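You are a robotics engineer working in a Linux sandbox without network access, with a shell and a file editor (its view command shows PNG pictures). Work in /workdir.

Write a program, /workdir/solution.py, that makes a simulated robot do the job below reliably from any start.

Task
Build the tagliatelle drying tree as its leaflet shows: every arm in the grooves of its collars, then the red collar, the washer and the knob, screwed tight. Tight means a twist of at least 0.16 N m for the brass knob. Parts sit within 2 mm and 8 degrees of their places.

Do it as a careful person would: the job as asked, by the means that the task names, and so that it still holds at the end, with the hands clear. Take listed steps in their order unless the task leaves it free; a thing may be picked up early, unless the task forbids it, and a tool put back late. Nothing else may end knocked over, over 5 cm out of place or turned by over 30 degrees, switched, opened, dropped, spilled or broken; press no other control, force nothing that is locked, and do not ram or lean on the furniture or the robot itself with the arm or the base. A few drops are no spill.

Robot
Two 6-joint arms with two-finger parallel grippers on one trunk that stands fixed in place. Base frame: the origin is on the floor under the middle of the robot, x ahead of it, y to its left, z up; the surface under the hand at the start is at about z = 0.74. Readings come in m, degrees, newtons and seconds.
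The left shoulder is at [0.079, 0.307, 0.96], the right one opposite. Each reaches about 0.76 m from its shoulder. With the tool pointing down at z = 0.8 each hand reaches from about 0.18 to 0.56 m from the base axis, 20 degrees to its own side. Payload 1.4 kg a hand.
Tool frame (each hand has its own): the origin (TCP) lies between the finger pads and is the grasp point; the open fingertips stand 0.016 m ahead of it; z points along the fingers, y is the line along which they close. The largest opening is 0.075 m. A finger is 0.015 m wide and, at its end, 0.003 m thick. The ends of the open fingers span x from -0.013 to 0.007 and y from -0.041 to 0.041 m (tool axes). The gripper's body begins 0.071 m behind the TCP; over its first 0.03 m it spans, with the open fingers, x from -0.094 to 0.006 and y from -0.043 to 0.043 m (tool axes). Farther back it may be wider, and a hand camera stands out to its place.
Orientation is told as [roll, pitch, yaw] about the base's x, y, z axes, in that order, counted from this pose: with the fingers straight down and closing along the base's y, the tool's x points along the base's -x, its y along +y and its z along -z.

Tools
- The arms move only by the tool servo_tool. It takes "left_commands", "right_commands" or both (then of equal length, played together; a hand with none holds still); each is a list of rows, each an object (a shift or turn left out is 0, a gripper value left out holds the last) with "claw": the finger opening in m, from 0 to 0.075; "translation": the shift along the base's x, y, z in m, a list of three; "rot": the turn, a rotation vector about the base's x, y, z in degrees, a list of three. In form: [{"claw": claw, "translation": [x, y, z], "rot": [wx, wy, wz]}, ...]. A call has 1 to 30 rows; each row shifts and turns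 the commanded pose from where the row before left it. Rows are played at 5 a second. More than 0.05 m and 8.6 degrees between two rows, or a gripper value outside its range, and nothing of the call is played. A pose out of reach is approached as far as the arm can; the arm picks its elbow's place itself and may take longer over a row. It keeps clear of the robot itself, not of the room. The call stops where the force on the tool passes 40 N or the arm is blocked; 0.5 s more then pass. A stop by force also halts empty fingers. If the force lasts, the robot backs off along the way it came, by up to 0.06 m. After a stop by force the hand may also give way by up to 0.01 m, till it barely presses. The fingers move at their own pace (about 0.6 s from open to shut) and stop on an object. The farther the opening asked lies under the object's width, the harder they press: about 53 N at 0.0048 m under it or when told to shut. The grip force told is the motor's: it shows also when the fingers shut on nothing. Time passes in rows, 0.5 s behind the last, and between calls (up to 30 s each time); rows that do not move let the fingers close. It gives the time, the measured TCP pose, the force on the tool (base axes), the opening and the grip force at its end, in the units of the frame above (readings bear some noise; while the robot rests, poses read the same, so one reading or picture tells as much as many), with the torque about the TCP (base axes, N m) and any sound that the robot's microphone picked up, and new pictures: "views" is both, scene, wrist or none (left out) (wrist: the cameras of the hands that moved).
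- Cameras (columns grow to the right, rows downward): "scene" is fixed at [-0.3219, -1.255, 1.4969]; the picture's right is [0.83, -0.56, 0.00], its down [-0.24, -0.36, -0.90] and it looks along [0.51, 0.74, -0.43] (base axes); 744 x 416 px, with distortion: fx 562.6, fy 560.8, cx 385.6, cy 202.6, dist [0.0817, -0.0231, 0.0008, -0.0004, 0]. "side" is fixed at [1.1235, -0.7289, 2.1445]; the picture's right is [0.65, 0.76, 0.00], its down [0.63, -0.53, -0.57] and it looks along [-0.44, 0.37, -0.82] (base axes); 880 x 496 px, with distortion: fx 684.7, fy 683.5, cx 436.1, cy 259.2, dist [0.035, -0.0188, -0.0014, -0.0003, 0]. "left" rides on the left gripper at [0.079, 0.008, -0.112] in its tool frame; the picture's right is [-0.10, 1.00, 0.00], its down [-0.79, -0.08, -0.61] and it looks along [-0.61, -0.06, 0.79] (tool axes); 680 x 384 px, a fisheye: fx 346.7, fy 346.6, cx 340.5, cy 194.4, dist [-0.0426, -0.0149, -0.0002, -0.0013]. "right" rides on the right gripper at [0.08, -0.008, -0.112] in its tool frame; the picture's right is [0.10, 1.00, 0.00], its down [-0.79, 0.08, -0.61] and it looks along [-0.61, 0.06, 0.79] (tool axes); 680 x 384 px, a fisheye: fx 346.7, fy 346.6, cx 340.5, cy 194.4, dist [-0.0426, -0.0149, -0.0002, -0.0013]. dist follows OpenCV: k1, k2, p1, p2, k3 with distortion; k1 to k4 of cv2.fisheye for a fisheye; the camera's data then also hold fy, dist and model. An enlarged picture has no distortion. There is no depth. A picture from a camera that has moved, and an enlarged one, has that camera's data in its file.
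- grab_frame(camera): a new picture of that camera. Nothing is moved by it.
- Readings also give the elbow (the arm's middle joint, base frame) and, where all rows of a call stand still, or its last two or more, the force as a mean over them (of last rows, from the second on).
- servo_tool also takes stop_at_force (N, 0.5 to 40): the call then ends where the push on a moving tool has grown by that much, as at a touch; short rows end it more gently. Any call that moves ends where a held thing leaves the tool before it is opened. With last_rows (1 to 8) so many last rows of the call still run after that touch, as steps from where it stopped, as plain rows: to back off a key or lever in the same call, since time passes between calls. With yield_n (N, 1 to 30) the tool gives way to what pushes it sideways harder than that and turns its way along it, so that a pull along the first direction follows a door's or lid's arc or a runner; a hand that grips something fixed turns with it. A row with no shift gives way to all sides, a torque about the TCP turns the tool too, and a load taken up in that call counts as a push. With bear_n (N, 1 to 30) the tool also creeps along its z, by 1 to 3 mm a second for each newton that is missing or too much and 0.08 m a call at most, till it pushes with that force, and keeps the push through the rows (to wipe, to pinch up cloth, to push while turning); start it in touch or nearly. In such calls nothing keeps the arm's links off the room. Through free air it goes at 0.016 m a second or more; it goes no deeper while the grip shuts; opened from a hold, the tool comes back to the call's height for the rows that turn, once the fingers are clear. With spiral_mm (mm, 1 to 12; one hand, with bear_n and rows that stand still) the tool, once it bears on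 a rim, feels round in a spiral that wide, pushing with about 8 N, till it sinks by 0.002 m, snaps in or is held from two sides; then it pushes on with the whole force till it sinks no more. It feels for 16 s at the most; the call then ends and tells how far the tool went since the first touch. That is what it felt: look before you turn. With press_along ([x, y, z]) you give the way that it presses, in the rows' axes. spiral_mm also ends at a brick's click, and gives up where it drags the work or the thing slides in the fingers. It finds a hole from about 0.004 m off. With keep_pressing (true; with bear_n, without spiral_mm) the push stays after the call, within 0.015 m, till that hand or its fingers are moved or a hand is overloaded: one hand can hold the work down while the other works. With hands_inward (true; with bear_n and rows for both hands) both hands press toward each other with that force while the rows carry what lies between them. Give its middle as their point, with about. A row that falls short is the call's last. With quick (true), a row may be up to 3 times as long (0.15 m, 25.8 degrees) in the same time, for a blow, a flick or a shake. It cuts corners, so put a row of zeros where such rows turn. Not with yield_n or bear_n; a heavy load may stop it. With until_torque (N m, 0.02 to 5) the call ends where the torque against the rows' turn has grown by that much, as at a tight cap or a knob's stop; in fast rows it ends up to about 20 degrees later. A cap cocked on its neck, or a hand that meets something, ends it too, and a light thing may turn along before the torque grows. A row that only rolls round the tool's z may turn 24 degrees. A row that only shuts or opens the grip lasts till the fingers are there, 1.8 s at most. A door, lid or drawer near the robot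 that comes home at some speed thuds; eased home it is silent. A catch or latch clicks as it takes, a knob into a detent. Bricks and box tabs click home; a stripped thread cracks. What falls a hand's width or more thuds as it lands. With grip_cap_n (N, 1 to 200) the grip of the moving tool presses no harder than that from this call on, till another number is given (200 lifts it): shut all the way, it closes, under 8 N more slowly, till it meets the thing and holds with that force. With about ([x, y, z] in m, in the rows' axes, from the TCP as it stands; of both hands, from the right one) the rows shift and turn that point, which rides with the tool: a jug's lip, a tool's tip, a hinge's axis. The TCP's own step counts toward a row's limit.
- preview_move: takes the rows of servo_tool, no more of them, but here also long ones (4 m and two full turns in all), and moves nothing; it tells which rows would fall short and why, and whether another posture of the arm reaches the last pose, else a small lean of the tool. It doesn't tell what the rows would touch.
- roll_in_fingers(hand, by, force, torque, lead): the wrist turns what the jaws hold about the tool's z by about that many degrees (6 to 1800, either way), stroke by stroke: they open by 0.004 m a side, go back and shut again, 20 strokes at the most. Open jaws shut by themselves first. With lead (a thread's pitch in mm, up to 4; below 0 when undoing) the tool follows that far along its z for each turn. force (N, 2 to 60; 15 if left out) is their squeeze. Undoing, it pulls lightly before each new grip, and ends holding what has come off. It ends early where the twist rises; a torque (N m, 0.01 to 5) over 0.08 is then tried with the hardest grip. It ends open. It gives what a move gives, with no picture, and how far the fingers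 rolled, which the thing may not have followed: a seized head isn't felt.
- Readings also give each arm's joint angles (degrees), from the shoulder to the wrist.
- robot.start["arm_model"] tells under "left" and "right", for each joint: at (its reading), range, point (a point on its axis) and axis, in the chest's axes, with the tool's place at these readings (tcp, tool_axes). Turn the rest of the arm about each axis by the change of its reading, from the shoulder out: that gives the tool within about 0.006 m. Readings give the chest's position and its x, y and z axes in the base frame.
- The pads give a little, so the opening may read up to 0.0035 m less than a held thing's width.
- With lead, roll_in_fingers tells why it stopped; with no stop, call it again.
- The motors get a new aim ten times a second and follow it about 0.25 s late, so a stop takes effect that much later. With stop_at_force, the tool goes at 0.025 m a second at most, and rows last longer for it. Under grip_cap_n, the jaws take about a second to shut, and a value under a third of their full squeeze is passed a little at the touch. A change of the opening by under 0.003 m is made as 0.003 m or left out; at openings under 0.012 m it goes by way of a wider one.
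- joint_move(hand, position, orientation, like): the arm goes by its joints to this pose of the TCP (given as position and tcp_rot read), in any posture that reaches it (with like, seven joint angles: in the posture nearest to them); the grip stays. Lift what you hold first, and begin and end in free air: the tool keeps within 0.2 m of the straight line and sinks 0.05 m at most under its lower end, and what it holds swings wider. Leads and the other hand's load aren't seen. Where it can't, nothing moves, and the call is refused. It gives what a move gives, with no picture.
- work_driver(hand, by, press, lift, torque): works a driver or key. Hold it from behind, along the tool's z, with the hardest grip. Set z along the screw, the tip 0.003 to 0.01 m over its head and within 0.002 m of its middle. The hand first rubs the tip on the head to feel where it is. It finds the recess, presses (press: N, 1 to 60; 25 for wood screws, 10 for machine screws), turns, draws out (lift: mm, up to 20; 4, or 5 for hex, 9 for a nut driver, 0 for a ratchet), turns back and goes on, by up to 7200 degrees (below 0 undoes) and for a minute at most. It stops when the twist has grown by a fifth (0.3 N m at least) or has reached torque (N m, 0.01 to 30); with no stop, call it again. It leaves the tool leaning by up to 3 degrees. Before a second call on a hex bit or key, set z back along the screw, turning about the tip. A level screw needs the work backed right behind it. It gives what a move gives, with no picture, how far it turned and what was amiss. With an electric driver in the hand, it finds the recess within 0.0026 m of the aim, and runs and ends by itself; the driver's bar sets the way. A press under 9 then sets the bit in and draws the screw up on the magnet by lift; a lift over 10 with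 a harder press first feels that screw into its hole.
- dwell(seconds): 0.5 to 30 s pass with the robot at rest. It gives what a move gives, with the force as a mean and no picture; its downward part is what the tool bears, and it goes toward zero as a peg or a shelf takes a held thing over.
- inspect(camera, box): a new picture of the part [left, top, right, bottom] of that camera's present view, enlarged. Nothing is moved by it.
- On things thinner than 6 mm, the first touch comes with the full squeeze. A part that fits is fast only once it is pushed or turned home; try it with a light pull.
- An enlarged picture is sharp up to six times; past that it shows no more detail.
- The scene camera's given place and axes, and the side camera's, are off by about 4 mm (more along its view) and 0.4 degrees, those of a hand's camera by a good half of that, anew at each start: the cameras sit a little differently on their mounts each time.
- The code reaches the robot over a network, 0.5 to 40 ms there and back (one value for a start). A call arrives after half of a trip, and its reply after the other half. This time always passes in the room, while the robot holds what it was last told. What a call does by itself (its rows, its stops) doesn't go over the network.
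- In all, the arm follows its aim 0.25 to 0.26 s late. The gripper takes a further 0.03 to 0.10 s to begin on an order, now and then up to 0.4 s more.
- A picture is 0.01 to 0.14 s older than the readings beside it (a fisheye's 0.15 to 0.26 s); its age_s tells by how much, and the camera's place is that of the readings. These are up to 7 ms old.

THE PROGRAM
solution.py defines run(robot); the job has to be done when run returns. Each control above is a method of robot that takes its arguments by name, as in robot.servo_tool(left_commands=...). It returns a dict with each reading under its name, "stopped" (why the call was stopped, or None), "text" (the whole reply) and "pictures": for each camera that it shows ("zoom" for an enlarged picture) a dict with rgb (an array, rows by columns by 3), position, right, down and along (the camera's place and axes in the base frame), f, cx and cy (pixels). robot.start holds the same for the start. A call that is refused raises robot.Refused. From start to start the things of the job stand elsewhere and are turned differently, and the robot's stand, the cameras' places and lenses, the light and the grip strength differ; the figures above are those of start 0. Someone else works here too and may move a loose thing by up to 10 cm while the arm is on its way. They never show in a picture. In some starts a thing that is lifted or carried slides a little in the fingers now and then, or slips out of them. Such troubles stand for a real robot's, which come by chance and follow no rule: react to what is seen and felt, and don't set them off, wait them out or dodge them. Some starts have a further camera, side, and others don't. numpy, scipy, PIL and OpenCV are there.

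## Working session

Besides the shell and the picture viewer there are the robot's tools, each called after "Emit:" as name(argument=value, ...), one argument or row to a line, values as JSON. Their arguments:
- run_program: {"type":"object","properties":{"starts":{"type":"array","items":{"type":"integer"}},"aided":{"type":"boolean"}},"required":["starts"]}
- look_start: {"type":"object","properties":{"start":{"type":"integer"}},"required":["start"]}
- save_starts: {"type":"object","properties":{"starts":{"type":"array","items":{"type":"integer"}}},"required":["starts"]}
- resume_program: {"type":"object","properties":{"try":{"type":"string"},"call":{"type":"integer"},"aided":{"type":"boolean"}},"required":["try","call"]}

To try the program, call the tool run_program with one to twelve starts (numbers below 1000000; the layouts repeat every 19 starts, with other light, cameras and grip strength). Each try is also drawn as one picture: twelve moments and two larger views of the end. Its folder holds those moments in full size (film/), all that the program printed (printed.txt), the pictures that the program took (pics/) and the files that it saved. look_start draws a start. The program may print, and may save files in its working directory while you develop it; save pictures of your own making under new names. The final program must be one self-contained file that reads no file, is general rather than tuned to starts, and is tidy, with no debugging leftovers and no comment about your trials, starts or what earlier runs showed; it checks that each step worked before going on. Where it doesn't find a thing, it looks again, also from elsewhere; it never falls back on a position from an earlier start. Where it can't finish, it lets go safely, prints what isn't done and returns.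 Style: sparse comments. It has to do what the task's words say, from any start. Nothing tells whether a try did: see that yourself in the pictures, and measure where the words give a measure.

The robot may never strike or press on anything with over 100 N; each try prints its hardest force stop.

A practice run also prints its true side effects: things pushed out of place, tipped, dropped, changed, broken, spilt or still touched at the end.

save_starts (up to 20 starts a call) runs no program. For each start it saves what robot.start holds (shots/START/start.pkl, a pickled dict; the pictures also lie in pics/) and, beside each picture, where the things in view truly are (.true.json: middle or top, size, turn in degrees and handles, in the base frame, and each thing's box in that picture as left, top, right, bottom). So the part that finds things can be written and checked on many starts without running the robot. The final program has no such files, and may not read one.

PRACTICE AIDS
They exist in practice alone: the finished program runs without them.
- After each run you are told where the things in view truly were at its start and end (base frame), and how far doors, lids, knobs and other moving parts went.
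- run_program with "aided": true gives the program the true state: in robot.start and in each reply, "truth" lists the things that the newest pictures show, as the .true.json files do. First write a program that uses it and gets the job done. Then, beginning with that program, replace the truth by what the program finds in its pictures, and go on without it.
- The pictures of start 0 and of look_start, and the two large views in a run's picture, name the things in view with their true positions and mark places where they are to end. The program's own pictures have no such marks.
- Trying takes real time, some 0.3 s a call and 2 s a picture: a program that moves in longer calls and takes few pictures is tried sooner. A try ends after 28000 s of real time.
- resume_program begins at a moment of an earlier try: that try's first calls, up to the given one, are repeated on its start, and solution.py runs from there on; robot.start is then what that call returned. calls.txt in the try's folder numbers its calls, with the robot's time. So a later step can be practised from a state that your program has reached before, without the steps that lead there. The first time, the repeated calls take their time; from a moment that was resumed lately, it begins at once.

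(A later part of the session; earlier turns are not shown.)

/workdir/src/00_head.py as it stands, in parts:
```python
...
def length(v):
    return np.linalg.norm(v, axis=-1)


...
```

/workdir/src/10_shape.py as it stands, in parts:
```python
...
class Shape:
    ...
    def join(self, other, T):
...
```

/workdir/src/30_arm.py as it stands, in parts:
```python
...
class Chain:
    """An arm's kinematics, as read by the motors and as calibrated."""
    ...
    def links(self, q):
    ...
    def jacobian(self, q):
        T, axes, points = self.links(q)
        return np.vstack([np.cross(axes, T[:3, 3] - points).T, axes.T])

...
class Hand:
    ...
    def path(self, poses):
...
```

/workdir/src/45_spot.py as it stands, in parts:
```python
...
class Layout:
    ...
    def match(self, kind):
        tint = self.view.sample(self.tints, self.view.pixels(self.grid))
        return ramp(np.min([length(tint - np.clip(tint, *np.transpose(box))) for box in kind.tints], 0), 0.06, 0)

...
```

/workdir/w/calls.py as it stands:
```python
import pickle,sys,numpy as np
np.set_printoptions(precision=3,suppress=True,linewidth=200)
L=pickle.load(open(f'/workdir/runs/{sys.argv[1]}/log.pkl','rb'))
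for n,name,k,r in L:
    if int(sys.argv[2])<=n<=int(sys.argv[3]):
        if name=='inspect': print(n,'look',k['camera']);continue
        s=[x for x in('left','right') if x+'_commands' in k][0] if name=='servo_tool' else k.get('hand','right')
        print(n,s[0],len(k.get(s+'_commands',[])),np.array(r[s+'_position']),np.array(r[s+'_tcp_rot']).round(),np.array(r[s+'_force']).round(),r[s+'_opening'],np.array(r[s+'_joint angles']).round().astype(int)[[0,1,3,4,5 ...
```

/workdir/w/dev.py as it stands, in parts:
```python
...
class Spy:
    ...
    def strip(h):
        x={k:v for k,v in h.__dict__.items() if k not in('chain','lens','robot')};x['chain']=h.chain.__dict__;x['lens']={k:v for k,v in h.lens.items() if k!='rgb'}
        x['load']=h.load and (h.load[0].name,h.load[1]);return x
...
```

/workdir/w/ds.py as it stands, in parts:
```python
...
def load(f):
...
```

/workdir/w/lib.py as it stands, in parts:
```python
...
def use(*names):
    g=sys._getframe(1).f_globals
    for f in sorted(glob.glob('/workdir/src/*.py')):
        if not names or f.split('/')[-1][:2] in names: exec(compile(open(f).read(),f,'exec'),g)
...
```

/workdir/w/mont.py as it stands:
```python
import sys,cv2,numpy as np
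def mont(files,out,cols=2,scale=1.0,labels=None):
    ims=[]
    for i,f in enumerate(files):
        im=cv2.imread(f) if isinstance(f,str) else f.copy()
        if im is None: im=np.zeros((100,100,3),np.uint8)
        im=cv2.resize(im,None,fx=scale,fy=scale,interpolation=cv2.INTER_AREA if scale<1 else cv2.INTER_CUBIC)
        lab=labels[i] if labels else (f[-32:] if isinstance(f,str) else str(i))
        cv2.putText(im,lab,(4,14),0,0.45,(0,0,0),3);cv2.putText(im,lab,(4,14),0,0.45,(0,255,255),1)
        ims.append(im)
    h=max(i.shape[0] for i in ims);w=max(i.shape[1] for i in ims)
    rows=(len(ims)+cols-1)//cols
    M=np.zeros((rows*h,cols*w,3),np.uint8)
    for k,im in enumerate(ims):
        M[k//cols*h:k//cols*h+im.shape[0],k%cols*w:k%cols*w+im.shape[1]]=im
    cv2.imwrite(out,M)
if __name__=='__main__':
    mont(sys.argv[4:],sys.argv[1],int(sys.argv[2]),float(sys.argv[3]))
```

View /workdir/start0/pics/000_scene.png

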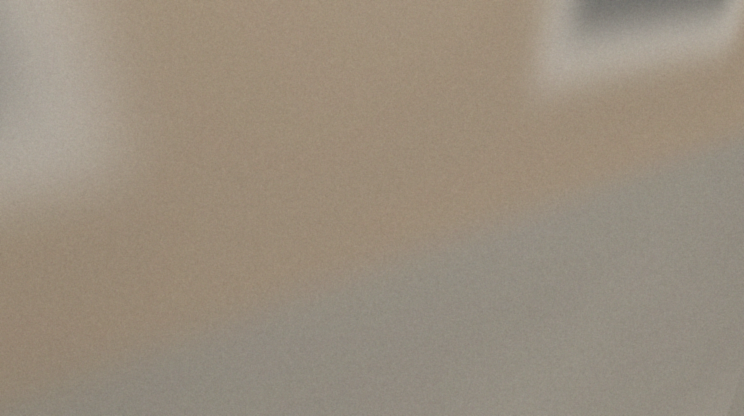

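```bash
cd /workdir && python3 w/calls.py 018_start31 750 782; awk '$1>=735 && $1<=790' runs/018_start31/log.txt | cut -c1-220; python3 - <<'E'
import pickle,json
s=pickle.load(open('/workdir/shots/0/start.pkl','rb')) if __import__('os').path.exists('/workdir/shots/0/start.pkl') else None
print(s['arm_model']['left']['range'], s['arm_model']['left']['at'])
E
```

```text
750 r 9 [ 0.487 -0.091  0.971] [  4. -43.  42.] [ 1. -2.  6.] 0.0413 [ 21  19  92  30  73 -16] 
751 r 1 [ 0.487 -0.091  0.971] [  4. -43.  42.] [ 1. -2.  8.] 0.0413 [ 21  19  92  30  73 -15] 
752 r 11 [ 0.488 -0.092  0.975] [  6. -58.  39.] [-6. -3. -1.] 0.0413 [ 19  11 111   4  67 -12] 
753 r 1 [ 0.488 -0.092  0.975] [  6. -58.  39.] [-5. -2. -1.] 0.0409 [ 19  11 110   4  67 -12] 
754 look right
755 r 16 [ 0.489 -0.095  0.915] [  8. -57.  75.] [-8.  2. -2.] 0.0413 [ 12  32  89  34  37 -55] 
756 look right
757 r 14 [ 0.489 -0.094  0.911] [  5. -58.  78.] [ 8. -3.  1.] 0.0413 [ 12  31  92  30  36 -55] 
758 r 2 [ 0.489 -0.095  0.911] [  5. -58.  78.] [ 6. -0.  1.] 0.0413 [ 12  31  92  30  36 -55] 
759 r 1 [ 0.488 -0.095  0.91 ] [  6. -58.  77.] [-1. -1.  1.] 0.062 [ 12  31  92  31  36 -55] 
760 r 5 [ 0.486 -0.117  0.931] [  6. -58.  77.] [-0.  1. -4.] 0.062 [  9  29  90  38  35 -59] 
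761 r 28 [ 0.449 -0.097  0.951] [  3. -46.   8.] [-5. -3.  9.] 0.0749 [ 31   8 112  15 104  17] 
762 look right
763 r 19 [ 0.358 -0.351  1.001] [  2. -27.  -2.] [4. 0. 1.] 0.0749 [-12  -8 108  53  84  -8] 
764 l 30 [ 0.503 -0.084  0.894] [  16.  -56. -126.] [ 1. -1. -0.] 0.0749 [ 30  73  18  70  34 -78] 
765 l 9 [ 0.504 -0.085  0.901] [  17.  -56. -127.] [-2.  2. -1.] 0.0749 [ 30  73  18  70  34 -78] 
766 look left
767 l 30 [ 0.506 -0.086  0.919] [  21.  -56. -130.] [-4.  2.  2.] 0.0749 [ 30  71  18  70  34 -78] 
768 l 8 [ 0.502 -0.085  0.906] [  17.  -56. -127.] [-4.  4.  1.] 0.0749 [ 30  72  18  71  34 -78] 
769 look left
770 l 30 [ 0.502 -0.085  0.907] [  17.  -56. -128.] [-4.  2.  1.] 0.0749 [ 30  72  17  71  34 -78] 
771 l 8 [ 0.501 -0.084  0.902] [  16.  -56. -126.] [ 1. -0.  1.] 0.0749 [ 30  74  15  72  34 -78] 
772 look left
773 l 30 [ 0.498 -0.083  0.881] [  12.  -56. -124.] [ 5. -3. -2.] 0.0749 [ 30  75  17  71  34 -78] 
774 l 10 [ 0.516 -0.086  0.847] [   8.  -58. -115.] [-4.  2.  3.] 0.0749 [ 29  78  20  62  35 -71] 
775 look left
776 l 30 [ 0.516 -0.087  0.846] [   8.  -58. -116.] [ 3. -1.  2.] 0.0749 [ 29  78  19  62  34 -71] 
777 l 17 [0.408 0.165 0.836] [  1. -36. -21.] [ 0.  1. -3.] 0.0749 [ 22  12 132   0  91   1] 
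778 look left
779 l 27 [0.5   0.013 0.752] [  9. -49. -42.] [3. 0. 3.] 0.0746 [ 35  48 108 -24  94  -5] stopped in row 7 (left hand): the force on the tool passed i
780 l 1 [0.498 0.02  0.752] [  8. -49. -40.] [ 6. -5. -3.] 0.0749 [ 34  47 109 -25  94  -4] 
781 l 6 [0.49  0.029 0.794] [  6. -47. -38.] [ 0. -1. -4.] 0.0749 [ 34  38 110 -15  94  -3] 
782 r 1 [ 0.356 -0.352  1.   ] [  2. -26.  -2.] [-1.  0. -0.] 0.0749 [-12  -8 109  54  84  -8] 
736 1416s load 0.79 [-0.   -0.   -0.   -0.06 -0.01  0.02] tilt 2.9 open 0.0413
736 1416s rod 0.85 [-0.31  0.78  0.21] hole [ 0.29  1.65 15.82]
738 1418s load 0.77 [-0.11 -0.01  0.02 -0.05 -0.1  -0.06] tilt 1.8 open 0.0413
738 1418s rod 0.82 [-0.01  0.24  0.  ] hole [2.65 3.63 3.94]
740 1420s load 0.77 [-0.06  0.    0.01 -0.01  0.02  0.04] tilt 1.8 open 0.0413
740 1420s rod 0.80 [ 0.26  0.11 -1.38] hole [2.53 3.51 5.52]
743 1425s load 0.77 [ 0.03  0.01  0.01  0.05 -0.    0.01] tilt 1.5 open 0.0413
743 1425s rod 0.87 [ 0.33  0.41 -0.3 ] hole [-6.66 -2.15 10.88]
745 1429s load 0.79 [-0.01 -0.   -0.    0.02 -0.01 -0.05] tilt 2.2 open 0.0413
745 1429s rod 0.85 [-0.13  0.7   0.3 ] hole [-3.17 -2.84 11.98]
747 1431s load 0.77 [-0.14  0.01 -0.02 -0.09  0.12  0.1 ] tilt 0.5 open 0.0413
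747 1431s rod 0.81 [-0.46 -0.08 -0.04] hole [-1.28 -1.98 -1.71]
749 1433s load 0.78 [-0.09  0.01  0.01  0.03  0.06 -0.17] tilt 0.5 open 0.0413
749 1433s rod 0.84 [ 0.18 -0.49 -0.02] hole [-1.3  -2.42 -3.38]
750 1436s glide [ 0.21  0.78  8.7   0.94 -0.5  -0.19] [ 0.6 -2.2  6.4]
754 1440s load 0.78 [-0.55  0.29  4.57  1.02 -1.59  0.67] tilt 2.9 open 0.0409
755 1444s glide [-0.67 -0.01  0.67  1.52  1.95 -1.15] [-8.2  1.6 -2.1]
756 1444s load 0.71 [ 0.11 -0.04  0.03 -0.21  0.69  0.22] tilt 2.0 open 0.0413
756 1444s bottom 0.5394695983590436 0.61 short 0.0
757 1448s glide [-0.24  0.78  8.02  1.96 -0.12 -0.29] [ 7.5 -2.9  0.8]
762 1459s top 0.80 trunk 0.78 above -0.52 yaw 58.7 off 0.1 [ 0.37 -0.27 -2.02  0.08 -0.3   0.42] | TRUE grooved above 0 off ideal -1 tilt 0
762 1459s checkpoint done4
766 1468s survey c0.38
769 1474s survey c0.47 c0.44 w0.31 w0.31
772 1481s survey c0.44
775 1488s survey c0.47 c0.40 c0.42 c0.45 r0.58 w0.51 w0.39 k0.67 k0.58
778 1501s survey a0.81 a0.68 a0.68 a0.44
779 1506s   [stop stopped in row 7 (left hand): the force on the tool passed its limit at 81 N (the readings are from after the stop); the commanded pose is now the measured one ]
779 1506s SETBACK the left hand was stopped: stopped in row 7 (left hand): the force on the tool passed its limit at 81 N (the readings are from after the stop); the commanded pose is now the measured one
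784 1520s checkpoint done4
786 1524s survey a0.77 a0.79 a0.65 a0.70
786 1524s grasp [ 0.14 16.23 42.    0.    0.   42.    8.76]
788 1532s close 0.77 [-5.93  0.71  0.14  1.62 -0.93  0.07]
[[-148.0, 173.0], [-88.0, 118.0], [0.0, 0.0], [2.0, 175.0], [-88.0, 88.0], [2.0, 178.0], [-118.0, 118.0]] [-21.74, 6.69, 0.0, 100.02, 74.17, 90.47, -21.13]
```

```bash
cd /workdir && python3 w/calls.py 018_start31 1 765 | grep " l " | tail -22; python3 - <<'E'
import pickle,numpy as np
np.set_printoptions(precision=3,suppress=True,linewidth=200)
L=pickle.load(open('/workdir/runs/018_start31/log.pkl','rb'))
for n,name,k,r in L:
    if n in (764,765,767):
        rows=k['left_commands']
        print(n,np.sum([x['translation'] for x in rows],0),np.sum([x.get('rot',[0,0,0]) for x in rows],0))
        print(r['text'][:600])
E
```

```text
637 l 8 [ 0.465 -0.035  1.043] [ -4. -52. -57.] [ 0. -1. -4.] 0.0231 [ 34  23  75  33  68 -15] 
638 l 9 [ 0.464 -0.03   1.036] [ -4. -52. -57.] [ 8. -6.  3.] 0.0231 [ 34  22  78  31  68 -15] 
640 l 18 [ 0.463 -0.03   1.038] [ -4. -52. -57.] [-4.  2. -2.] 0.0231 [ 34  22  77  32  68 -15] 
642 l 18 [ 0.464 -0.031  1.043] [ -4. -52. -57.] [ 1. -0. -0.] 0.0231 [ 34  22  76  32  68 -15] 
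644 l 18 [ 0.463 -0.03   1.046] [ -4. -52. -57.] [-0. -0. -0.] 0.0231 [ 34  22  75  34  68 -15] 
646 l 18 [ 0.462 -0.029  1.048] [ -4. -52. -57.] [-2.  2. -2.] 0.0231 [ 34  22  75  35  68 -15] 
648 l 18 [ 0.463 -0.03   1.053] [ -4. -52. -57.] [-0.  0. -1.] 0.0231 [ 34  22  74  35  68 -15] 
649 l 8 [ 0.467 -0.034  1.019] [ -6. -49. -55.] [-8.  4. -3.] 0.0231 [ 34  26  73  35  68 -15] 
651 l 8 [ 0.467 -0.035  1.016] [ -6. -48. -55.] [-8.  5. -2.] 0.0231 [ 34  27  73  35  68 -15] 
653 l 21 [ 0.502 -0.028  0.909] [ -9. -51. -91.] [-1.  0.  0.] 0.0231 [ 26  61  37  66  40 -61] 
655 l 6 [ 0.503 -0.028  0.896] [ -8. -52. -92.] [ 2. -1.  3.] 0.0231 [ 26  60  42  62  40 -62] 
656 l 2 [ 0.505 -0.029  0.908] [ -9. -52. -91.] [-13.   5.  -2.] 0.0231 [ 26  62  35  66  40 -62] 
657 l 1 [ 0.511 -0.032  0.917] [ -6. -53. -94.] [ 2. -1.  2.] 0.0442 [ 26  62  33  66  40 -62] 
658 l 6 [ 0.524 -0.001  0.949] [ -2. -54. -97.] [ 4. -3. -1.] 0.0442 [ 22  66  18  79  38 -68] 
659 l 22 [ 0.523 -0.001  0.947] [ -2. -54. -97.] [ 3. -2. -1.] 0.0749 [ 22  66  18  79  38 -68] 
661 l 30 [ 0.523 -0.001  0.947] [ -2. -54. -97.] [ 4. -3. -0.] 0.0749 [ 22  66  18  79  38 -68] 
662 l 1 [ 0.523 -0.001  0.947] [ -2. -54. -97.] [ 3. -3. -1.] 0.0749 [ 22  66  18  79  38 -68] 
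675 l 30 [0.523 0.001 0.956] [ -1. -54. -97.] [ 0. -0. -0.] 0.0749 [ 22  67  14  82  38 -68] 
676 l 8 [0.446 0.053 0.921] [ -5. -50. -73.] [-0.  1. -3.] 0.0749 [ 22  23 100  25  49 -42] 
687 l 23 [ 0.505 -0.08   0.907] [  14.  -56. -123.] [-3.  2.  0.] 0.0749 [ 29  72  19  70  35 -76] 
764 l 30 [ 0.503 -0.084  0.894] [  16.  -56. -126.] [ 1. -1. -0.] 0.0749 [ 30  73  18  70  34 -78] 
765 l 9 [ 0.504 -0.085  0.901] [  17.  -56. -127.] [-2.  2. -1.] 0.0749 [ 30  73  18  70  34 -78] 
764 [ 0.141 -0.122  0.024] [ 14.809  -6.345 -16.133]
time_s: 1467.1
left_position: [0.5027, -0.0841, 0.8939]
left_tcp_rot: [15.7, -56.2, -126.3]
left_force: [1.3, -1.3, -0.5]
left_moment: [0.0, -0.15, -0.01]
left_opening: 0.0749
left_grasp_force: 0.0
left_joint angles: [29.8, 73.1, 0.0, 18.5, 69.9, 34.3, -78.2]
left_elbow: [0.297, 0.164, 1.0369]
left hand out of reach, approached as far as the arm can: row 1 (row 1: the arm can't take that pose from this posture; short by 0.034 m and 8.0 degrees)
right_position: [0.3574, -0.3514, 1.0008]
right_tcp_rot: [1.6, -26.6, -2.3]
right_force: [2.6, 0.2, 0.6]
right_moment: [-0.03, -0.08, -0.03]
right_open
765 [ 0.064 -0.053 -0.104] [-0.012 -0.197  0.006]
time_s: 1468.0
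left_position: [0.5038, -0.0847, 0.9008]
left_tcp_rot: [17.0, -56.2, -127.3]
left_force: [-2.3, 1.7, -1.1]
left_moment: [0.03, -0.15, 0.0]
left_opening: 0.0749
left_grasp_force: 0.0
left_joint angles: [29.8, 72.6, 0.0, 18.1, 70.0, 34.3, -78.1]
left_elbow: [0.2962, 0.1651, 1.0391]
left hand out of reach, approached as far as the arm can: row 1 (row 1: the arm can't take that pose from this posture; short by 0.019 m and 0.0 degrees)
right_position: [0.3574, -0.3514, 1.0008]
right_tcp_rot: [1.6, -26.6, -2.3]
right_force: [3.1, 0.2, 0.4]
right_moment: [-0.08, -0.06, -0.07]
right_ope
767 [-0.06   0.095  0.102] [ 6.814 -4.183  5.033]
time_s: 1473.3
left_position: [0.5058, -0.0864, 0.9191]
left_tcp_rot: [20.8, -55.8, -130.5]
left_force: [-4.0, 2.5, 1.6]
left_moment: [0.03, -0.11, 0.04]
left_opening: 0.0749
left_grasp_force: 0.0
left_joint angles: [29.9, 71.1, 0.0, 17.5, 69.9, 34.3, -78.1]
left_elbow: [0.2941, 0.166, 1.046]
left hand out of reach, approached as far as the arm can: row 1 (row 1: the arm can't take that pose from this posture; short by 0.016 m and 7.0 degrees)
right_position: [0.3571, -0.3516, 1.0007]
right_tcp_rot: [1.6, -26.5, -2.4]
right_force: [2.4, 0.5, 0.3]
right_moment: [-0.04, -0.03, -0.03]
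right_openi
```

```bash
cd /workdir && python3 - <<'E'
import pickle,numpy as np,glob,re
for d in sorted(glob.glob('runs/01[5-8]*')):
    try: L=pickle.load(open(d+'/log.pkl','rb'))
    except Exception as e: continue
    c=0
    for n,name,k,r in L:
        if name=='inspect': continue
        extra=[l for l in r['text'].split('\n') if not re.match(r'(time_s|left_|right_|chest)',l) and l.strip()]
        if extra and c<14:
            c+=1
            s='left' if 'left_commands' in k else 'right'
            print(d[5:],n,len(k.get(s+'_commands',[])),np.round(r[s+'_joint angles']).astype(int)[[0,1,3,4,5,6]],' | '.join(extra)[:260])
print([x for x in r.keys()])
E
```

```text
015_start5 1 4 [-21  -3 104  69  86 -22] left joints allow a turn about the tool's z of: [100.0, -150.0] | head pan, tilt: [5.9, 56.0]
015_start5 2 12 [ 28 -15 114  53  89  -2] right joints allow a turn about the tool's z of: [120.0, -120.0] | head pan, tilt: [5.9, 56.0]
015_start5 4 16 [32 29 77 48 88  1] right joints allow a turn about the tool's z of: [120.0, -120.0] | head pan, tilt: [5.9, 56.0]
015_start5 6 10 [ 19  37  75  37  63 -41] right joints allow a turn about the tool's z of: [160.0, -70.0] | head pan, tilt: [5.9, 56.0]
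015_start5 8 19 [ 43  37  76  36 112  41] right joints allow a turn about the tool's z of: [70.0, -160.0] | head pan, tilt: [5.9, 56.0]
015_start5 10 12 [ 31  23 108  19  88   0] right joints allow a turn about the tool's z of: [120.0, -120.0] | head pan, tilt: [5.9, 56.0]
015_start5 12 16 [ 38  42  48  53 108  32] right joints allow a turn about the tool's z of: [80.0, -150.0] | head pan, tilt: [5.9, 56.0]
015_start5 14 8 [31 37 51 47 88  0] right joints allow a turn about the tool's z of: [120.0, -120.0] | head pan, tilt: [5.9, 56.0]
015_start5 16 8 [ 23  43  47  55  67 -33] right joints allow a turn about the tool's z of: [150.0, -80.0] | head pan, tilt: [5.9, 56.0]
015_start5 18 17 [ 31  24 106  -6  88   0] right joints allow a turn about the tool's z of: [120.0, -120.0] | head pan, tilt: [5.9, 56.0]
015_start5 20 9 [ 27  38 110 -29  76  -8] right joints allow a turn about the tool's z of: [120.0, -110.0] | head pan, tilt: [5.9, 56.0]
015_start5 22 10 [ 29  49  95 -26  78  -7] right joints allow a turn about the tool's z of: [120.0, -110.0] | head pan, tilt: [5.9, 56.0]
015_start5 23 1 [ 29  49  95 -27  78  -6] right joints allow a turn about the tool's z of: [120.0, -110.0] | head pan, tilt: [5.9, 56.0]
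015_start5 24 20 [ 30  35 124 -44  85  -2] right joints allow a turn about the tool's z of: [120.0, -110.0] | head pan, tilt: [5.9, 56.0]
016_start5 1 4 [-21  -3 104  69  86 -21] left joints allow a turn about the tool's z of: [100.0, -150.0] | head pan, tilt: [5.9, 56.0]
016_start5 2 12 [ 28 -15 115  53  89  -2] right joints allow a turn about the tool's z of: [120.0, -120.0] | head pan, tilt: [5.9, 56.0]
016_start5 4 16 [32 29 77 48 88  1] right joints allow a turn about the tool's z of: [120.0, -120.0] | head pan, tilt: [5.9, 56.0]
016_start5 6 10 [ 19  37  74  37  63 -41] right joints allow a turn about the tool's z of: [160.0, -70.0] | head pan, tilt: [5.9, 56.0]
016_start5 8 18 [ 43  37  75  36 112  42] right joints allow a turn about the tool's z of: [70.0, -160.0] | head pan, tilt: [5.9, 56.0]
016_start5 10 12 [ 31  23 107  19  87   0] right joints allow a turn about the tool's z of: [120.0, -120.0] | head pan, tilt: [5.9, 56.0]
016_start5 12 16 [ 39  42  48  54 108  33] right joints allow a turn about the tool's z of: [80.0, -150.0] | head pan, tilt: [5.9, 56.0]
016_start5 14 8 [31 37 50 47 88  0] right joints allow a turn about the tool's z of: [120.0, -120.0] | head pan, tilt: [5.9, 56.0]
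016_start5 16 8 [ 23  43  46  55  67 -32] right joints allow a turn about the tool's z of: [150.0, -80.0] | head pan, tilt: [5.9, 56.0]
016_start5 18 17 [ 31  24 106  -6  88   0] right joints allow a turn about the tool's z of: [120.0, -120.0] | head pan, tilt: [5.9, 56.0]
016_start5 20 9 [ 38  38 108 -27 107  14] right joints allow a turn about the tool's z of: [100.0, -130.0] | head pan, tilt: [5.9, 56.0]
016_start5 22 10 [ 35  50  94 -24 105  12] right joints allow a turn about the tool's z of: [100.0, -130.0] | head pan, tilt: [5.9, 56.0]
016_start5 23 1 [ 35  50  94 -25 105  12] right joints allow a turn about the tool's z of: [100.0, -130.0] | head pan, tilt: [5.9, 56.0]
016_start5 24 7 [ 37  46 104 -33 106  12] right joints allow a turn about the tool's z of: [100.0, -130.0] | head pan, tilt: [5.9, 56.0]
018_start21 1 3 [-21  -3 104  70  86 -21] left joints allow a turn about the tool's z of: [100.0, -150.0]
018_start21 2 13 [ 28 -14 114  53  89  -2] right joints allow a turn about the tool's z of: [120.0, -120.0]
018_start21 4 17 [27 35 69 60 90  0] right joints allow a turn about the tool's z of: [120.0, -120.0]
018_start21 6 10 [ 14  43  66  48  65 -42] right joints allow a turn about the tool's z of: [160.0, -70.0]
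018_start21 8 14 [ 38  44  65  47 114  40] right joints allow a turn about the tool's z of: [70.0, -160.0]
018_start21 10 13 [ 26  29 101  30  90  -1] right joints allow a turn about the tool's z of: [120.0, -120.0]
018_start21 12 17 [ 34  50  37  68 110  32] right joints allow a turn about the tool's z of: [80.0, -150.0]
018_start21 14 9 [26 43 42 60 90 -1] right joints allow a turn about the tool's z of: [120.0, -120.0]
018_start21 16 9 [ 18  51  35  68  69 -34] right joints allow a turn about the tool's z of: [70.0, -80.0]
018_start21 18 18 [26 29 99  6 90 -1] right joints allow a turn about the tool's z of: [120.0, -120.0]
018_start21 20 17 [ -9  -6 107  55  86  -9] right joints allow a turn about the tool's z of: [130.0, -110.0]
018_start21 22 24 [ 34  44  99 -13 112  15] right joints allow a turn about the tool's z of: [100.0, -130.0]
018_start21 24 10 [ 31  55  84 -10 110  13] right joints allow a turn about the tool's z of: [100.0, -130.0]
018_start21 25 1 [ 31  55  84 -10 110  13] right joints allow a turn about the tool's z of: [100.0, -130.0]
018_start31 1 3 [-22  -2 104  70  86 -22] left joints allow a turn about the tool's z of: [100.0, -150.0]
018_start31 2 10 [ 28 -15 114  53  88  -2] right joints allow a turn about the tool's z of: [130.0, -120.0]
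018_start31 4 9 [ 24   5 110  46  88   0] right joints allow a turn about the tool's z of: [120.0, -120.0]
018_start31 6 10 [ 10  15 108  33  63 -43] right joints allow a turn about the tool's z of: [170.0, -70.0]
018_start31 8 15 [ 41  15 110  32 115  46] right joints allow a turn about the tool's z of: [70.0, -170.0]
018_start31 10 12 [ 25   2 135  19  88   1] right joints allow a turn about the tool's z of: [120.0, -120.0]
018_start31 12 13 [ 36  14  91  46 110  36] right joints allow a turn about the tool's z of: [80.0, -160.0]
018_start31 14 9 [25  9 90 42 89  2] right joints allow a turn about the tool's z of: [120.0, -120.0]
018_start31 16 10 [ 15  15  90  47  67 -33] right joints allow a turn about the tool's z of: [160.0, -80.0]
018_start31 18 14 [ 26   3 134  -6  89   2] right joints allow a turn about the tool's z of: [120.0, -120.0]
018_start31 20 16 [-11  -7 108  53  85  -8] right joints allow a turn about the tool's z of: [130.0, -110.0]
018_start31 22 11 [ 28 -15 114  53  89  -2] left joints allow a turn about the tool's z of: [120.0, -120.0]
018_start31 24 16 [40 29 79 56 88  0] left joints allow a turn about the tool's z of: [120.0, -120.0]
018_start31 26 10 [ 53  37  76  44 114  43] left joints allow a turn about the tool's z of: [170.0, -70.0]
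018_start38 1 12 [-21  -2 104  69  86 -20] left joints allow a turn about the tool's z of: [100.0, -150.0]
018_start38 2 10 [ 29 -15 114  53  89  -1] right joints allow a turn about the tool's z of: [130.0, -120.0]
018_start38 4 9 [ 22   6 110  46  90   0] right joints allow a turn about the tool's z of: [120.0, -120.0]
018_start38 6 11 [  6  16 108  34  63 -46] right joints allow a turn about the tool's z of: [170.0, -70.0]
018_start38 8 15 [ 37  15 108  33 115  44] right joints allow a turn about the tool's z of: [70.0, -170.0]
018_start38 10 12 [ 21   2 135  19  89  -1] right joints allow a turn about the tool's z of: [120.0, -120.0]
018_start38 12 13 [ 31  15  91  47 111  34] right joints allow a turn about the tool's z of: [80.0, -160.0]
018_start38 14 9 [21 10 90 42 88 -1] right joints allow a turn about the tool's z of: [120.0, -120.0]
018_start38 16 9 [ 11  15  91  47  67 -35] right joints allow a turn about the tool's z of: [160.0, -80.0]
018_start38 18 14 [ 22   4 133  -5  89   0] right joints allow a turn about the tool's z of: [120.0, -120.0]
018_start38 20 15 [-11  -7 108  54  84 -10] right joints allow a turn about the tool's z of: [130.0, -110.0]
018_start38 22 25 [ 32  25 135 -31 113  17] right joints allow a turn about the tool's z of: [100.0, -140.0]
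018_start38 24 10 [ 28  36 124 -32 111  15] right joints allow a turn about the tool's z of: [100.0, -130.0]
018_start38 25 1 [ 28  36 124 -32 111  15] right joints allow a turn about the tool's z of: [100.0, -130.0]
018_start51 1 3 [-22  -3 104  69  86 -22] left joints allow a turn about the tool's z of: [100.0, -150.0] | head pan, tilt: [1.4, 55.8]
018_start51 2 13 [ 28 -15 114  54  89  -2] right joints allow a turn about the tool's z of: [120.0, -120.0] | head pan, tilt: [1.4, 55.8]
018_start51 4 13 [29 20 92 45 90  0] right joints allow a turn about the tool's z of: [120.0, -120.0] | head pan, tilt: [1.4, 55.8]
018_start51 6 10 [ 16  28  90  33  65 -41] right joints allow a turn about the tool's z of: [160.0, -70.0] | head pan, tilt: [1.4, 55.8]
018_start51 8 20 [ 43  28  90  34 115  44] right joints allow a turn about the tool's z of: [70.0, -170.0] | head pan, tilt: [1.4, 55.8]
018_start51 10 12 [ 29  15 119  18  90   1] right joints allow a turn about the tool's z of: [120.0, -120.0] | head pan, tilt: [1.4, 55.8]
018_start51 12 14 [ 38  30  68  49 111  34] right joints allow a turn about the tool's z of: [80.0, -160.0] | head pan, tilt: [1.4, 55.8]
018_start51 14 8 [30 25 69 43 90  1] right joints allow a turn about the tool's z of: [120.0, -120.0] | head pan, tilt: [1.4, 55.8]
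018_start51 16 9 [ 21  30  69  48  69 -32] right joints allow a turn about the tool's z of: [150.0, -80.0] | head pan, tilt: [1.4, 55.8]
018_start51 18 15 [ 30  16 118  -7  90   1] right joints allow a turn about the tool's z of: [120.0, -120.0] | head pan, tilt: [1.4, 55.8]
018_start51 20 17 [-13 -11 110  50  84 -11] right joints allow a turn about the tool's z of: [140.0, -110.0] | head pan, tilt: [1.4, 55.8]
018_start51 22 21 [ 31  32 124 -35  95   4] right joints allow a turn about the tool's z of: [110.0, -120.0] | head pan, tilt: [1.4, 55.8]
018_start51 24 10 [ 31  43 109 -33  94   4] right joints allow a turn about the tool's z of: [110.0, -120.0] | head pan, tilt: [1.4, 55.8]
018_start51 25 1 [ 31  43 109 -33  94   4] right joints allow a turn about the tool's z of: [110.0, -120.0] | head pan, tilt: [1.4, 55.8]
['stopped', 'text', '2.44 times; it has an f, cx and cy of its own', 'truth']
```

```bash
cd /workdir && python3 - <<'E'
import pickle,numpy as np,glob,re
for d in sorted(glob.glob('runs/01[5-8]*')):
    try: L=pickle.load(open(d+'/log.pkl','rb'))
    except Exception as e: continue
    c=0
    for n,name,k,r in L:
        if name=='inspect': continue
        extra=[l for l in r['text'].split('\n') if not re.match(r'(time_s|left_|right_|chest|head pan|\w+ joints allow)',l) and l.strip()]
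        if extra:
            c+=1
            s='left' if 'left_commands' in k else 'right'
            if c<9: print(d[5:],n,len(k.get(s+'_commands',[])),np.round(r[s+'_joint angles']).astype(int)[[0,1,3,4,5,6]],' | '.join(extra)[:230])
    print(d,'total',c)
for n,name,k,r in pickle.load(open('runs/018_start31/log.pkl','rb')):
    if n==764: print(list(r.keys()))
E
```

```text
015_start5 50 23 [ 29  44  58  58  75 -28] stops so far: 1, the hardest at 40 N | stopped in row 22 (left hand): the force on the tool passed its limit at 40 N (the readings are from after the stop); the commanded pose is now the measured one
015_start5 52 23 [37 43 60 56 98 26] stops so far: 1, the hardest at 40 N
015_start5 54 20 [-10  19  81  80  85 -14] stops so far: 1, the hardest at 40 NTraceback (most recent call last):
  File "<stdin>", line 12, in <module>
KeyError: 'right_joint angles'
```

```bash
cd /workdir && python3 - <<'E'
import pickle,numpy as np,glob,re
for d in sorted(glob.glob('runs/01[5-8]*')):
    try: L=pickle.load(open(d+'/log.pkl','rb'))
    except Exception as e: continue
    c=0
    for n,name,k,r in L:
        if name=='inspect': continue
        extra=[l for l in r['text'].split('\n') if not re.match(r'(time_s|left_|right_|chest|head pan|\w+ joints allow|stops so far)',l) and l.strip()]
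        if extra:
            c+=1
            s='left' if 'left_commands' in k else 'right'
            if c<9: print(d[5:],n,len(k.get(s+'_commands',[])),np.round(r[s+'_joint angles']).astype(int)[[0,1,3,4,5,6]],' | '.join(extra)[:230])
    if c: print(d,'total',c)
for n,name,k,r in pickle.load(open('runs/018_start31/log.pkl','rb')):
    if n==764: print(list(r.keys()))
E
```

```text
015_start5 50 23 [ 29  44  58  58  75 -28] stopped in row 22 (left hand): the force on the tool passed its limit at 40 N (the readings are from after the stop); the commanded pose is now the measured oneTraceback (most recent call last):
  File "<stdin>", line 12, in <module>
KeyError: 'right_joint angles'
```

```bash
cd /workdir && cat > w/notes.py <<'E'
import pickle,numpy as np,glob,re,sys
for d in sorted(glob.glob('runs/'+sys.argv[1]+'*')):
    try: L=pickle.load(open(d+'/log.pkl','rb'))
    except Exception as e: continue
    c=0
    for n,name,k,r in L:
        if name!='servo_tool': continue
        extra=[l for l in r['text'].split('\n') if not re.match(r'(time_s|left_|right_|chest|head pan|\w+ joints allow|stops so far)',l) and l.strip()]
        if extra:
            c+=1
            s='left' if 'left_commands' in k else 'right'
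            if c<int(sys.argv[2]): print(d[5:],n,len(k.get(s+'_commands',[])),np.round(r[s+'_joint angles']).astype(int)[[0,1,3,4,5,6]],' | '.join(extra)[:230])
    if c: print(d,'total',c)
E
python3 w/notes.py 018 9; python3 - <<'E'
import pickle
for n,name,k,r in pickle.load(open('/workdir/runs/018_start31/log.pkl','rb')):
    if n==764: print(list(r.keys()))
E
```

```text
018_start31 659 22 [ 22  66  18  79  38 -68] left hand out of reach, approached as far as the arm can: row 1 (row 1: the arm can't take that pose from this posture; short by 0.02 m and 4.0 degrees)
018_start31 661 30 [ 22  66  18  79  38 -68] left hand out of reach, approached as far as the arm can: row 1 (row 1: the arm can't take that pose from this posture; short by 0.021 m and 8.0 degrees)
018_start31 675 30 [ 22  67  14  82  38 -68] left hand out of reach, approached as far as the arm can: row 1 (row 1: the arm can't take that pose from this posture; short by 0.032 m and 8.0 degrees)
018_start31 687 23 [ 29  72  19  70  35 -76] left hand out of reach, approached as far as the arm can: row 5 (row 5: the arm can't take that pose from this posture; short by 0.011 m and 3.0 degrees)
018_start31 764 30 [ 30  73  18  70  34 -78] left hand out of reach, approached as far as the arm can: row 1 (row 1: the arm can't take that pose from this posture; short by 0.034 m and 8.0 degrees)
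018_start31 765 9 [ 30  73  18  70  34 -78] left hand out of reach, approached as far as the arm can: row 1 (row 1: the arm can't take that pose from this posture; short by 0.019 m and 0.0 degrees)
018_start31 767 30 [ 30  71  18  70  34 -78] left hand out of reach, approached as far as the arm can: row 1 (row 1: the arm can't take that pose from this posture; short by 0.016 m and 7.0 degrees)
018_start31 768 8 [ 30  72  18  71  34 -78] left hand out of reach, approached as far as the arm can: row 1 (row 1: the arm can't take that pose from this posture; short by 0.024 m and 0.0 degrees)
runs/018_start31 total 14
018_start38 144 30 [-36 -29 157  44  62 -55] right hand out of reach, approached as far as the arm can: row 13 (row 13: the arm would meet the robot's body; short by 0.007 m and 3.0 degrees)
018_start38 147 22 [-30 -30 157  44  63 -46] right hand out of reach, approached as far as the arm can: row 2 (row 2: the arm would meet the robot's body; short by 0.023 m and 4.0 degrees)
018_start38 154 18 [-30 -30 158  44  63 -45] right hand out of reach, approached as far as the arm can: row 1 (row 1: the arm would meet the robot's body; short by 0.038 m and 6.0 degrees)
018_start38 155 18 [-30 -30 158  44  63 -45] right hand out of reach, approached as far as the arm can: row 1 (row 1: the arm would meet the robot's body; short by 0.042 m and 4.0 degrees)
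018_start38 157 30 [-30 -30 158  44  63 -45] right hand out of reach, approached as far as the arm can: row 1 (row 1: the arm would meet the robot's body; short by 0.034 m and 7.0 degrees)
018_start38 160 22 [-27 -26 159  36  64 -40] right hand out of reach, approached as far as the arm can: row 1 (row 1: the arm would meet the robot's body; short by 0.047 m and 5.0 degrees)
018_start38 162 25 [-27 -26 159  36  64 -40] right hand out of reach, approached as far as the arm can: row 1 (row 1: the arm would meet the robot's body; short by 0.041 m and 4.0 degrees)
018_start38 164 22 [-27 -26 159  36  64 -40] right hand out of reach, approached as far as the arm can: row 1 (row 1: the arm would meet the robot's body; short by 0.041 m and 6.0 degrees)
runs/018_start38 total 27
['stopped', 'text', 'time_s', 'left_position', 'left_tcp_rot', 'left_force', 'left_moment', 'left_opening', 'left_grasp_force', 'left_joint angles', 'left_elbow', 'left hand out of reach, approached as far as the arm can', 'right_position', 'right_tcp_rot', 'right_force', 'right_moment', 'right_opening', 'right_grasp_force', 'right_joint angles', 'right_elbow', "left joints allow a turn about the tool's z of", 'chest position', 'chest axes', 'truth']
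```

```bash
cd /workdir && cat w/lib.py w/ds.py w/t3.py; python3 - <<'E'
import sys,pickle;sys.path.insert(0,'w')
from lib import *
s=pickle.load(open('/workdir/shots/0/start.pkl','rb'))
for side in('left','right'):
    c=Chain(s['arm_model'][side],np.array(s['chest position']))
    print(side,c.points.round(3),c.axes.round(2))
for e in range(0,60,4):
    q=np.radians([0,30,e,30,90,0]);T,a,p=c.links(q)
    print(e,round(length((p[3]-p[1])[[0,2]])*1e3,1),np.linalg.svd(c.jacobian(q)*np.array([1,1,1,.2,.2,.2])[:,None])[1][-1].round(4))
E
```

```text
import sys,glob,pickle,time; sys.path.insert(0,'/workdir/w')
from mont import mont
def use(*names):
    g=sys._getframe(1).f_globals
    for f in sorted(glob.glob('/workdir/src/*.py')):
        if not names or f.split('/')[-1][:2] in names: exec(compile(open(f).read(),f,'exec'),g)
import numpy as np, cv2
np.set_printoptions(precision=4,suppress=True,linewidth=200)
def draw(view,items,crop=None,size=500,img=None,others=()):
    im=(view.rgb[:,:,::-1] if img is None else img).copy(); pts=[]
    for shape,T in items:
        pts.append(view.contour(shape,T,others,600)[0])
    allp=np.vstack(pts); o=np.zeros(2); s=size/im.shape[0]
    if crop and len(allp):
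        c=(allp.max(0)+allp.min(0))/2;h=(allp.max(0)-allp.min(0)).max()/2*1.15+5;o=c-h;s=size/2/h
    im=cv2.warpAffine(im,np.array([[s,0,-o[0]*s],[0,s,-o[1]*s]]),(size,size),flags=cv2.INTER_CUBIC)
    for p,col in zip(pts,[(255,255,0),(0,255,255),(255,0,255),(0,255,0)]*9):
        for x in (p-o)*s: cv2.circle(im,(int(x[0]*16),int(x[1]*16)),10,col,-1,cv2.LINE_AA,4)
    return im
from lib import *
use('00','10','20','40')
K={'drying arm':ARM,'grooved collar':COLLAR,'red top collar':RED,'wide washer':WASHER,'brass knob':KNOB}
def load(f):
    d=pickle.load(open(f,'rb'));v=View(cv2.imdecode(d['jpg'],1),d['focal'],d['centre'],d['camera']);v.blockers=[(gripper_shape(d['opening']),d['tool'])];v.d=d;v.name=f
    v.parts=[];foot=[t for t in d['truth'] or [] if 'marble' in t['name']]
    off=d['tree']['place'][:2]-foot[0]['centre'][:2] if foot and d['tree'] else 0
    for t in d['truth'] or []:
        if t['name'] in K:
            k=K[t['name']];T=upright([*t['centre'][:2],t['foot_top_z'][0]],(t['yaw']-15*(k is COLLAR))*DEG);T[:2,3]+=off;v.parts.append((k,T))
    return v
from lib import *
import json,types
exec(open('/workdir/solution.py').read())
notes=[]
def say(*a): notes.append(a)
K={'drying arm':ARM,'grooved collar':COLLAR,'red top collar':RED,'wide washer':WASHER,'brass knob':KNOB,'collar tray':TRAY}
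moved={0:(.446,-.119),2:(.513,-.04),3:(.45,-.123),5:(.507,-.014),6:(.473,.016),11:(.517,-.053),13:(.51,-.03),14:(.47,.03),15:(.45,.05),18:(.515,-.046)}
for st in range(int(sys.argv[1]),19,2):
    start=pickle.load(open(f'../shots/{st}/start.pkl','rb'));job=Job(types.SimpleNamespace(start=start))
    tr={}
    for f in glob.glob(f'../shots/{st}/**/*.true.json',recursive=True):
        j=json.load(open(f));j=j if isinstance(j,list) else j.get('things',j)
        for t in j: tr[t['name']+str(t['centre'])]=t
    foot=[t for t in tr.values() if 'marble' in t['name']][0]
    job.tree=Tree(np.r_[moved.get(st,foot['centre'][:2]),TABLE]);job.tree.yaw=foot['yaw']*DEG
    for t in tr.values():
        if t['name'] in K:
            k=K[t['name']];job.things.append(Thing(k,upright([*t['centre'][:2],t['foot_top_z'][0]],(t['yaw']-15*(k is COLLAR)-90*(k is TRAY))*DEG),.8))
    if not any(t.kind is TRAY for t in job.things):
        w=[t for t in job.things if t.kind is WASHER][0];job.things.append(Thing(TRAY,upright([*(w.place+flat(yaw_of(w.T)+np.pi/2)*.072)[:2],.74],yaw_of(w.T)-np.pi/2),.8))
    out=[]
    for kind in STEPS:
        th=job.best_thing(kind,job.things)
        if th is None: out.append(f'{kind.name} none')
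        else:
            hand=job.left if kind is ARM else job.right
            try:
                job.plan_grasp(hand,th);n=notes[-1][1]
                if n[0]>2.2 or n[-1]<3: out.append(f'{kind.name}{job.tree.level} {th.place[:2].round(2)} {n.round(1)}')
            except Setback as e: out.append(str(e))
            job.things.remove(th)
        job.tree.yaws.append(job.tree.wanted())
    print(st,*out,sep='\n    ')Traceback (most recent call last):
  File "<stdin>", line 5, in <module>
NameError: name 'Chain' is not defined
```

```bash
cd /workdir && python3 - <<'E'
import sys,pickle;sys.path.insert(0,'w')
from lib import *
use('00','10','20','30')
s=pickle.load(open('/workdir/shots/0/start.pkl','rb'))
for side in('left','right'):
    c=Chain(s['arm_model'][side],np.array(s['chest position']))
    print(side,c.points.round(3),c.axes.round(2))
for e in range(0,60,4):
    q=np.radians([0,30,e,30,90,0]);T,a,p=c.links(q)
    print(e,round(length((p[3]-p[1])[[0,2]])*1e3,1),np.linalg.svd(c.jacobian(q)*np.array([1,1,1,.2,.2,.2])[:,None])[1][-1].round(4))
E
```

```text
left [[0.06  0.3   0.919]
 [0.078 0.307 0.96 ]
 [0.107 0.319 1.222]
 [0.341 0.412 1.209]
 [0.377 0.426 1.135]
 [0.339 0.412 1.1  ]] [[ 0.    0.   -1.  ]
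 [-0.37  0.93  0.  ]
 [-0.37  0.93  0.  ]
 [-0.37  0.93  0.  ]
 [ 0.93  0.37 -0.02]
 [ 0.02 -0.    1.  ]]
right [[ 0.06  -0.3    0.919]
 [ 0.078 -0.292  0.96 ]
 [ 0.095 -0.285  1.224]
 [ 0.324 -0.185  1.257]
 [ 0.36  -0.169  1.183]
 [ 0.323 -0.185  1.147]] [[ 0.    0.    1.  ]
 [-0.4   0.92  0.  ]
 [-0.4   0.92  0.  ]
 [-0.4   0.92  0.  ]
 [-0.92 -0.4   0.  ]
 [-0.    0.01 -1.  ]]
0 512.5 0.0193
4 514.3 0.0134
8 515.6 0.0078
12 516.2 0.0023
16 516.1 0.0029
20 515.5 0.0079
24 514.2 0.0127
28 512.2 0.0173
32 509.7 0.0216
36 506.5 0.0259
40 502.8 0.0299
44 498.4 0.0337
48 493.4 0.0375
52 487.8 0.041
56 481.6 0.0445
```

```bash
cd /workdir && python3 w/calls.py 018_start38 128 156; awk '$1>=120 && $1<=170' runs/018_start38/log.txt | cut -c1-200; python3 - <<'E'
import pickle,numpy as np,glob
for d in sorted(glob.glob('/workdir/runs/018*')):
    L=pickle.load(open(d+'/log.pkl','rb'))
    for s in('left','right'):
        Q=np.array([r[s+'_joint angles'] for n,name,k,r in L if name=='servo_tool' and s+'_commands' in k and 'out of reach' not in r['text']])[:,[0,1,3,4,5,6]]
        print(d[-8:],s,Q.min(0),Q.max(0))
E
```

```text
128 look left
129 l 18 [ 0.397 -0.102  1.046] [  4. -46. -33.] [-1.  2. -1.] 0.0233 [ 55  29  62  46 110  16] 
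130 look left
131 l 8 [ 0.399 -0.104  1.026] [  6. -44. -34.] [-3.  5. -2.] 0.0233 [ 55  31  62  46 110  16] 
132 look left
133 l 21 [ 0.387 -0.146  0.915] [  2. -44.   4.] [-5. 14. -4.] 0.0233 [ 62  58  37  66 131  60] 
134 look left
135 l 11 [ 0.39  -0.144  0.906] [  2. -45.   4.] [  5. -12.   2.] 0.0233 [ 62  57  43  61 132  60] 
136 l 2 [ 0.39  -0.144  0.905] [  2. -45.   4.] [ 2. -5.  1.] 0.0233 [ 62  57  43  61 132  60] 
137 l 1 [ 0.39  -0.144  0.905] [  2. -45.   4.] [ 1. -3.  0.] 0.0442 [ 62  57  43  61 132  60] 
138 l 5 [ 0.369 -0.148  0.927] [  2. -45.   4.] [  4. -10.   1.] 0.0442 [ 64  56  38  68 132  62] 
139 l 20 [ 0.413 -0.11   0.947] [  6. -48. -39.] [ 6. -7.  1.] 0.0749 [ 54  30  84  19 107  10] 
140 look left
141 l 25 [0.355 0.353 1.008] [  6. -29.  -8.] [ 6. -1.  3.] 0.0749 [ -9 -12 111  51  88 -15] 
142 r 10 [ 0.324 -0.328  0.861] [  0. -18.  -6.] [-1. -1.  3.] 0.0749 [ -6  -2 134  30  89  -1] 
143 look right
144 r 30 [ 0.193 -0.339  0.85 ] [ 10. -28.  19.] [ 4. -0.  1.] 0.0641 [-36 -29 157  44  62 -55] 
145 r 6 [ 0.223 -0.329  0.838] [ 10. -29.  19.] [-2. -3.  4.] 0.0641 [-28 -23 157  33  62 -46] 
146 look right
147 r 22 [ 0.191 -0.32   0.849] [ 14. -25.  15.] [ 3.  1. -0.] 0.0641 [-30 -30 157  44  63 -46] 
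148 r 3 [ 0.194 -0.321  0.849] [ 14. -25.  14.] [-3.  2. -1.] 0.0641 [-30 -28 157  43  63 -45] 
149 r 3 [ 0.192 -0.319  0.849] [ 14. -25.  15.] [ 2. -4.  0.] 0.0641 [-29 -29 157  44  63 -45] 
150 r 1 [ 0.19  -0.319  0.848] [ 14. -25.  15.] [-0.  0.  2.] 0.0 [-29 -30 158  44  63 -45] 
151 r 1 [ 0.19  -0.319  0.848] [ 14. -25.  14.] [ 1. -1.  2.] 0.0636 [-29 -30 158  44  63 -45] 
152 l 1 [0.353 0.353 1.007] [  6. -29.  -8.] [4. 0. 2.] 0.0749 [ -9 -12 112  51  88 -15] 
153 r 1 [ 0.19  -0.319  0.848] [ 14. -25.  14.] [-0. -0.  1.] 0.0636 [-29 -30 158  44  63 -45] 
154 r 18 [ 0.189 -0.318  0.849] [ 14. -25.  14.] [1. 0. 0.] 0.0746 [-30 -30 158  44  63 -45] 
155 r 18 [ 0.189 -0.318  0.849] [ 14. -25.  14.] [ 0. -0.  1.] 0.0746 [-30 -30 158  44  63 -45] 
156 look right
121 255s close 0.79 [-4.73 -0.05 -0.75  0.2  -0.78  0.32]
123 258s gripped 0.0233 [-0.15  0.4  -0.71  0.07 -0.03 -0.22]
125 260s load 0.70 [ 0.82  0.89  0.2   0.72 -0.05  0.54] tilt 1.2 open 0.0233
125 260s checkpoint picked2
128 268s load 0.70 [ 0.3  -0.12 -0.06 -0.01 -0.02 -0.07] tilt 1.1 open 0.0233
128 268s rod 0.84 [0.71 0.25 0.72] hole [-2.36  2.02  9.32]
130 272s load 0.70 [ 0.01 -0.05 -0.02  0.02  0.01 -0.04] tilt 1.4 open 0.0233
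130 272s rod 0.84 [ 1.47  1.36 -0.24] hole [-0.67  1.21 10.17]
132 274s load 0.70 [-0.03  0.03  0.05 -0.03 -0.01  0.01] tilt 0.7 open 0.0233
132 274s rod 0.79 [ 2.09  1.15 -0.16] hole [  0.37  -0.1  -10.97]
133 279s glide [ 0.14 -0.16  0.03 -0.    0.2   0.18] [-4.9 14.3 -3.7]
134 279s load 0.65 [-0.07 -0.03 -0.01  0.12  0.03 -0.04] tilt 0.3 open 0.0233
134 279s bottom -0.43564412690455523 0.88 short 0.0
135 282s glide [ 2.14  0.9   4.16 -0.07 -0.74  0.31] [  4.6 -12.1   2.2]
140 295s top 0.78 trunk 0.83 above -0.60 yaw 10.2 off 0.0 [ 0.2  -1.1  -2.1  -0.15 -0.1  -0.27] | TRUE drying above 0 off ideal 0 tilt 0
140 295s checkpoint done3
143 304s survey t0.56 c0.62 c0.53 c0.36 c0.35 r0.69 r0.37 w0.63 k0.87
143 304s grasp [ 1.46 40.   42.    0.    0.   64.    3.88]
146 318s close 0.56 [ 1.42  0.92  0.19  0.1  -0.32 -0.43]
150 325s gripped 0.0 [-133.19    8.36   82.14    2.68   18.98  -12.12]
151 326s SETBACK the collar was not gripped
154 329s checkpoint done3
156 330s survey t0.33 c0.47 c0.41 c0.37 a0.82 a0.83 a0.78 a0.78 a0.57 w0.73 w0.41 k0.38 k0.34 k0.33
159 336s survey t0.31 c0.45 c0.43 c0.35 c0.35 a0.79 a0.79 a0.76 a0.64 a0.61 a0.55 a0.58 k0.41 k0.42 k0.34
161 341s survey t0.31 c0.44 c0.43 c0.37 c0.36 a0.77 a0.76 a0.75 a0.74 a0.74 a0.74 a0.73 a0.76 a0.76 a0.75 a0.76 a0.76 a0.76 w0.39 k0.40 k0.35 k0.34
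163 346s survey t0.31 c0.50 c0.42 c0.36 a0.77 a0.77 a0.77 a0.75 a0.75 a0.74 a0.76 a0.76 a0.76 a0.76 a0.76 a0.64 a0.70 w0.43 k0.36 k0.40 k0.34
165 351s survey t0.30 c0.45 c0.42 c0.35 c0.36 a0.77 a0.77 a0.76 a0.71 a0.76 a0.76 a0.76 a0.76 a0.76 a0.71 a0.76 a0.74 a0.78 k0.34
165 351s grasp [  1.02 -60.    42.     0.     0.    54.     5.8 ]
167 357s close 0.72 [  0.35  -0.1    0.73   0.29   0.2  131.5 ]
167 357s grasp [ 0.61 70.   42.    0.    0.   64.    5.31]
170 360s close 0.62 [ 0.62 -0.45 -0.28 -0.16  0.13  0.16]
_start21 left [-21.1 -14.6  32.8 -22.3  50.6 -41.9] [ 53.8  54.  124.3  77.3 126.9  74. ]
_start21 right [-22.  -14.3  32.2 -27.3  60.8 -42. ] [ 42.1  64.2 126.3  68.2 125.8  46.2]
_start31 left [-21.5 -15.1  18.  -24.6  38.3 -67.8] [ 56.2  65.9 131.9  79.2 129.5  70.2]
_start31 right [-12.  -15.3  70.3 -29.4  34.6 -63.3] [ 41.   37.5 145.5  54.  126.4  52.6]
_start38 left [-21.4 -14.6  37.1 -20.8  66.8 -46.5] [ 64.2  58.4 140.1  69.4 132.2  62.4]
_start38 right [-29.6 -29.8  83.3 -37.9  60.2 -52.6] [ 42.5  35.8 160.   62.  131.5  97.6]
_start51 left [-21.7 -15.   27.6 -28.8  33.1 -60.3] [ 52.4  52.6 137.3  76.3 126.1  69.3]
_start51 right [-16.  -14.8  34.7 -42.5  47.  -76.2] [ 43.3  76.5 148.   75.4 118.6  43.8]
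```

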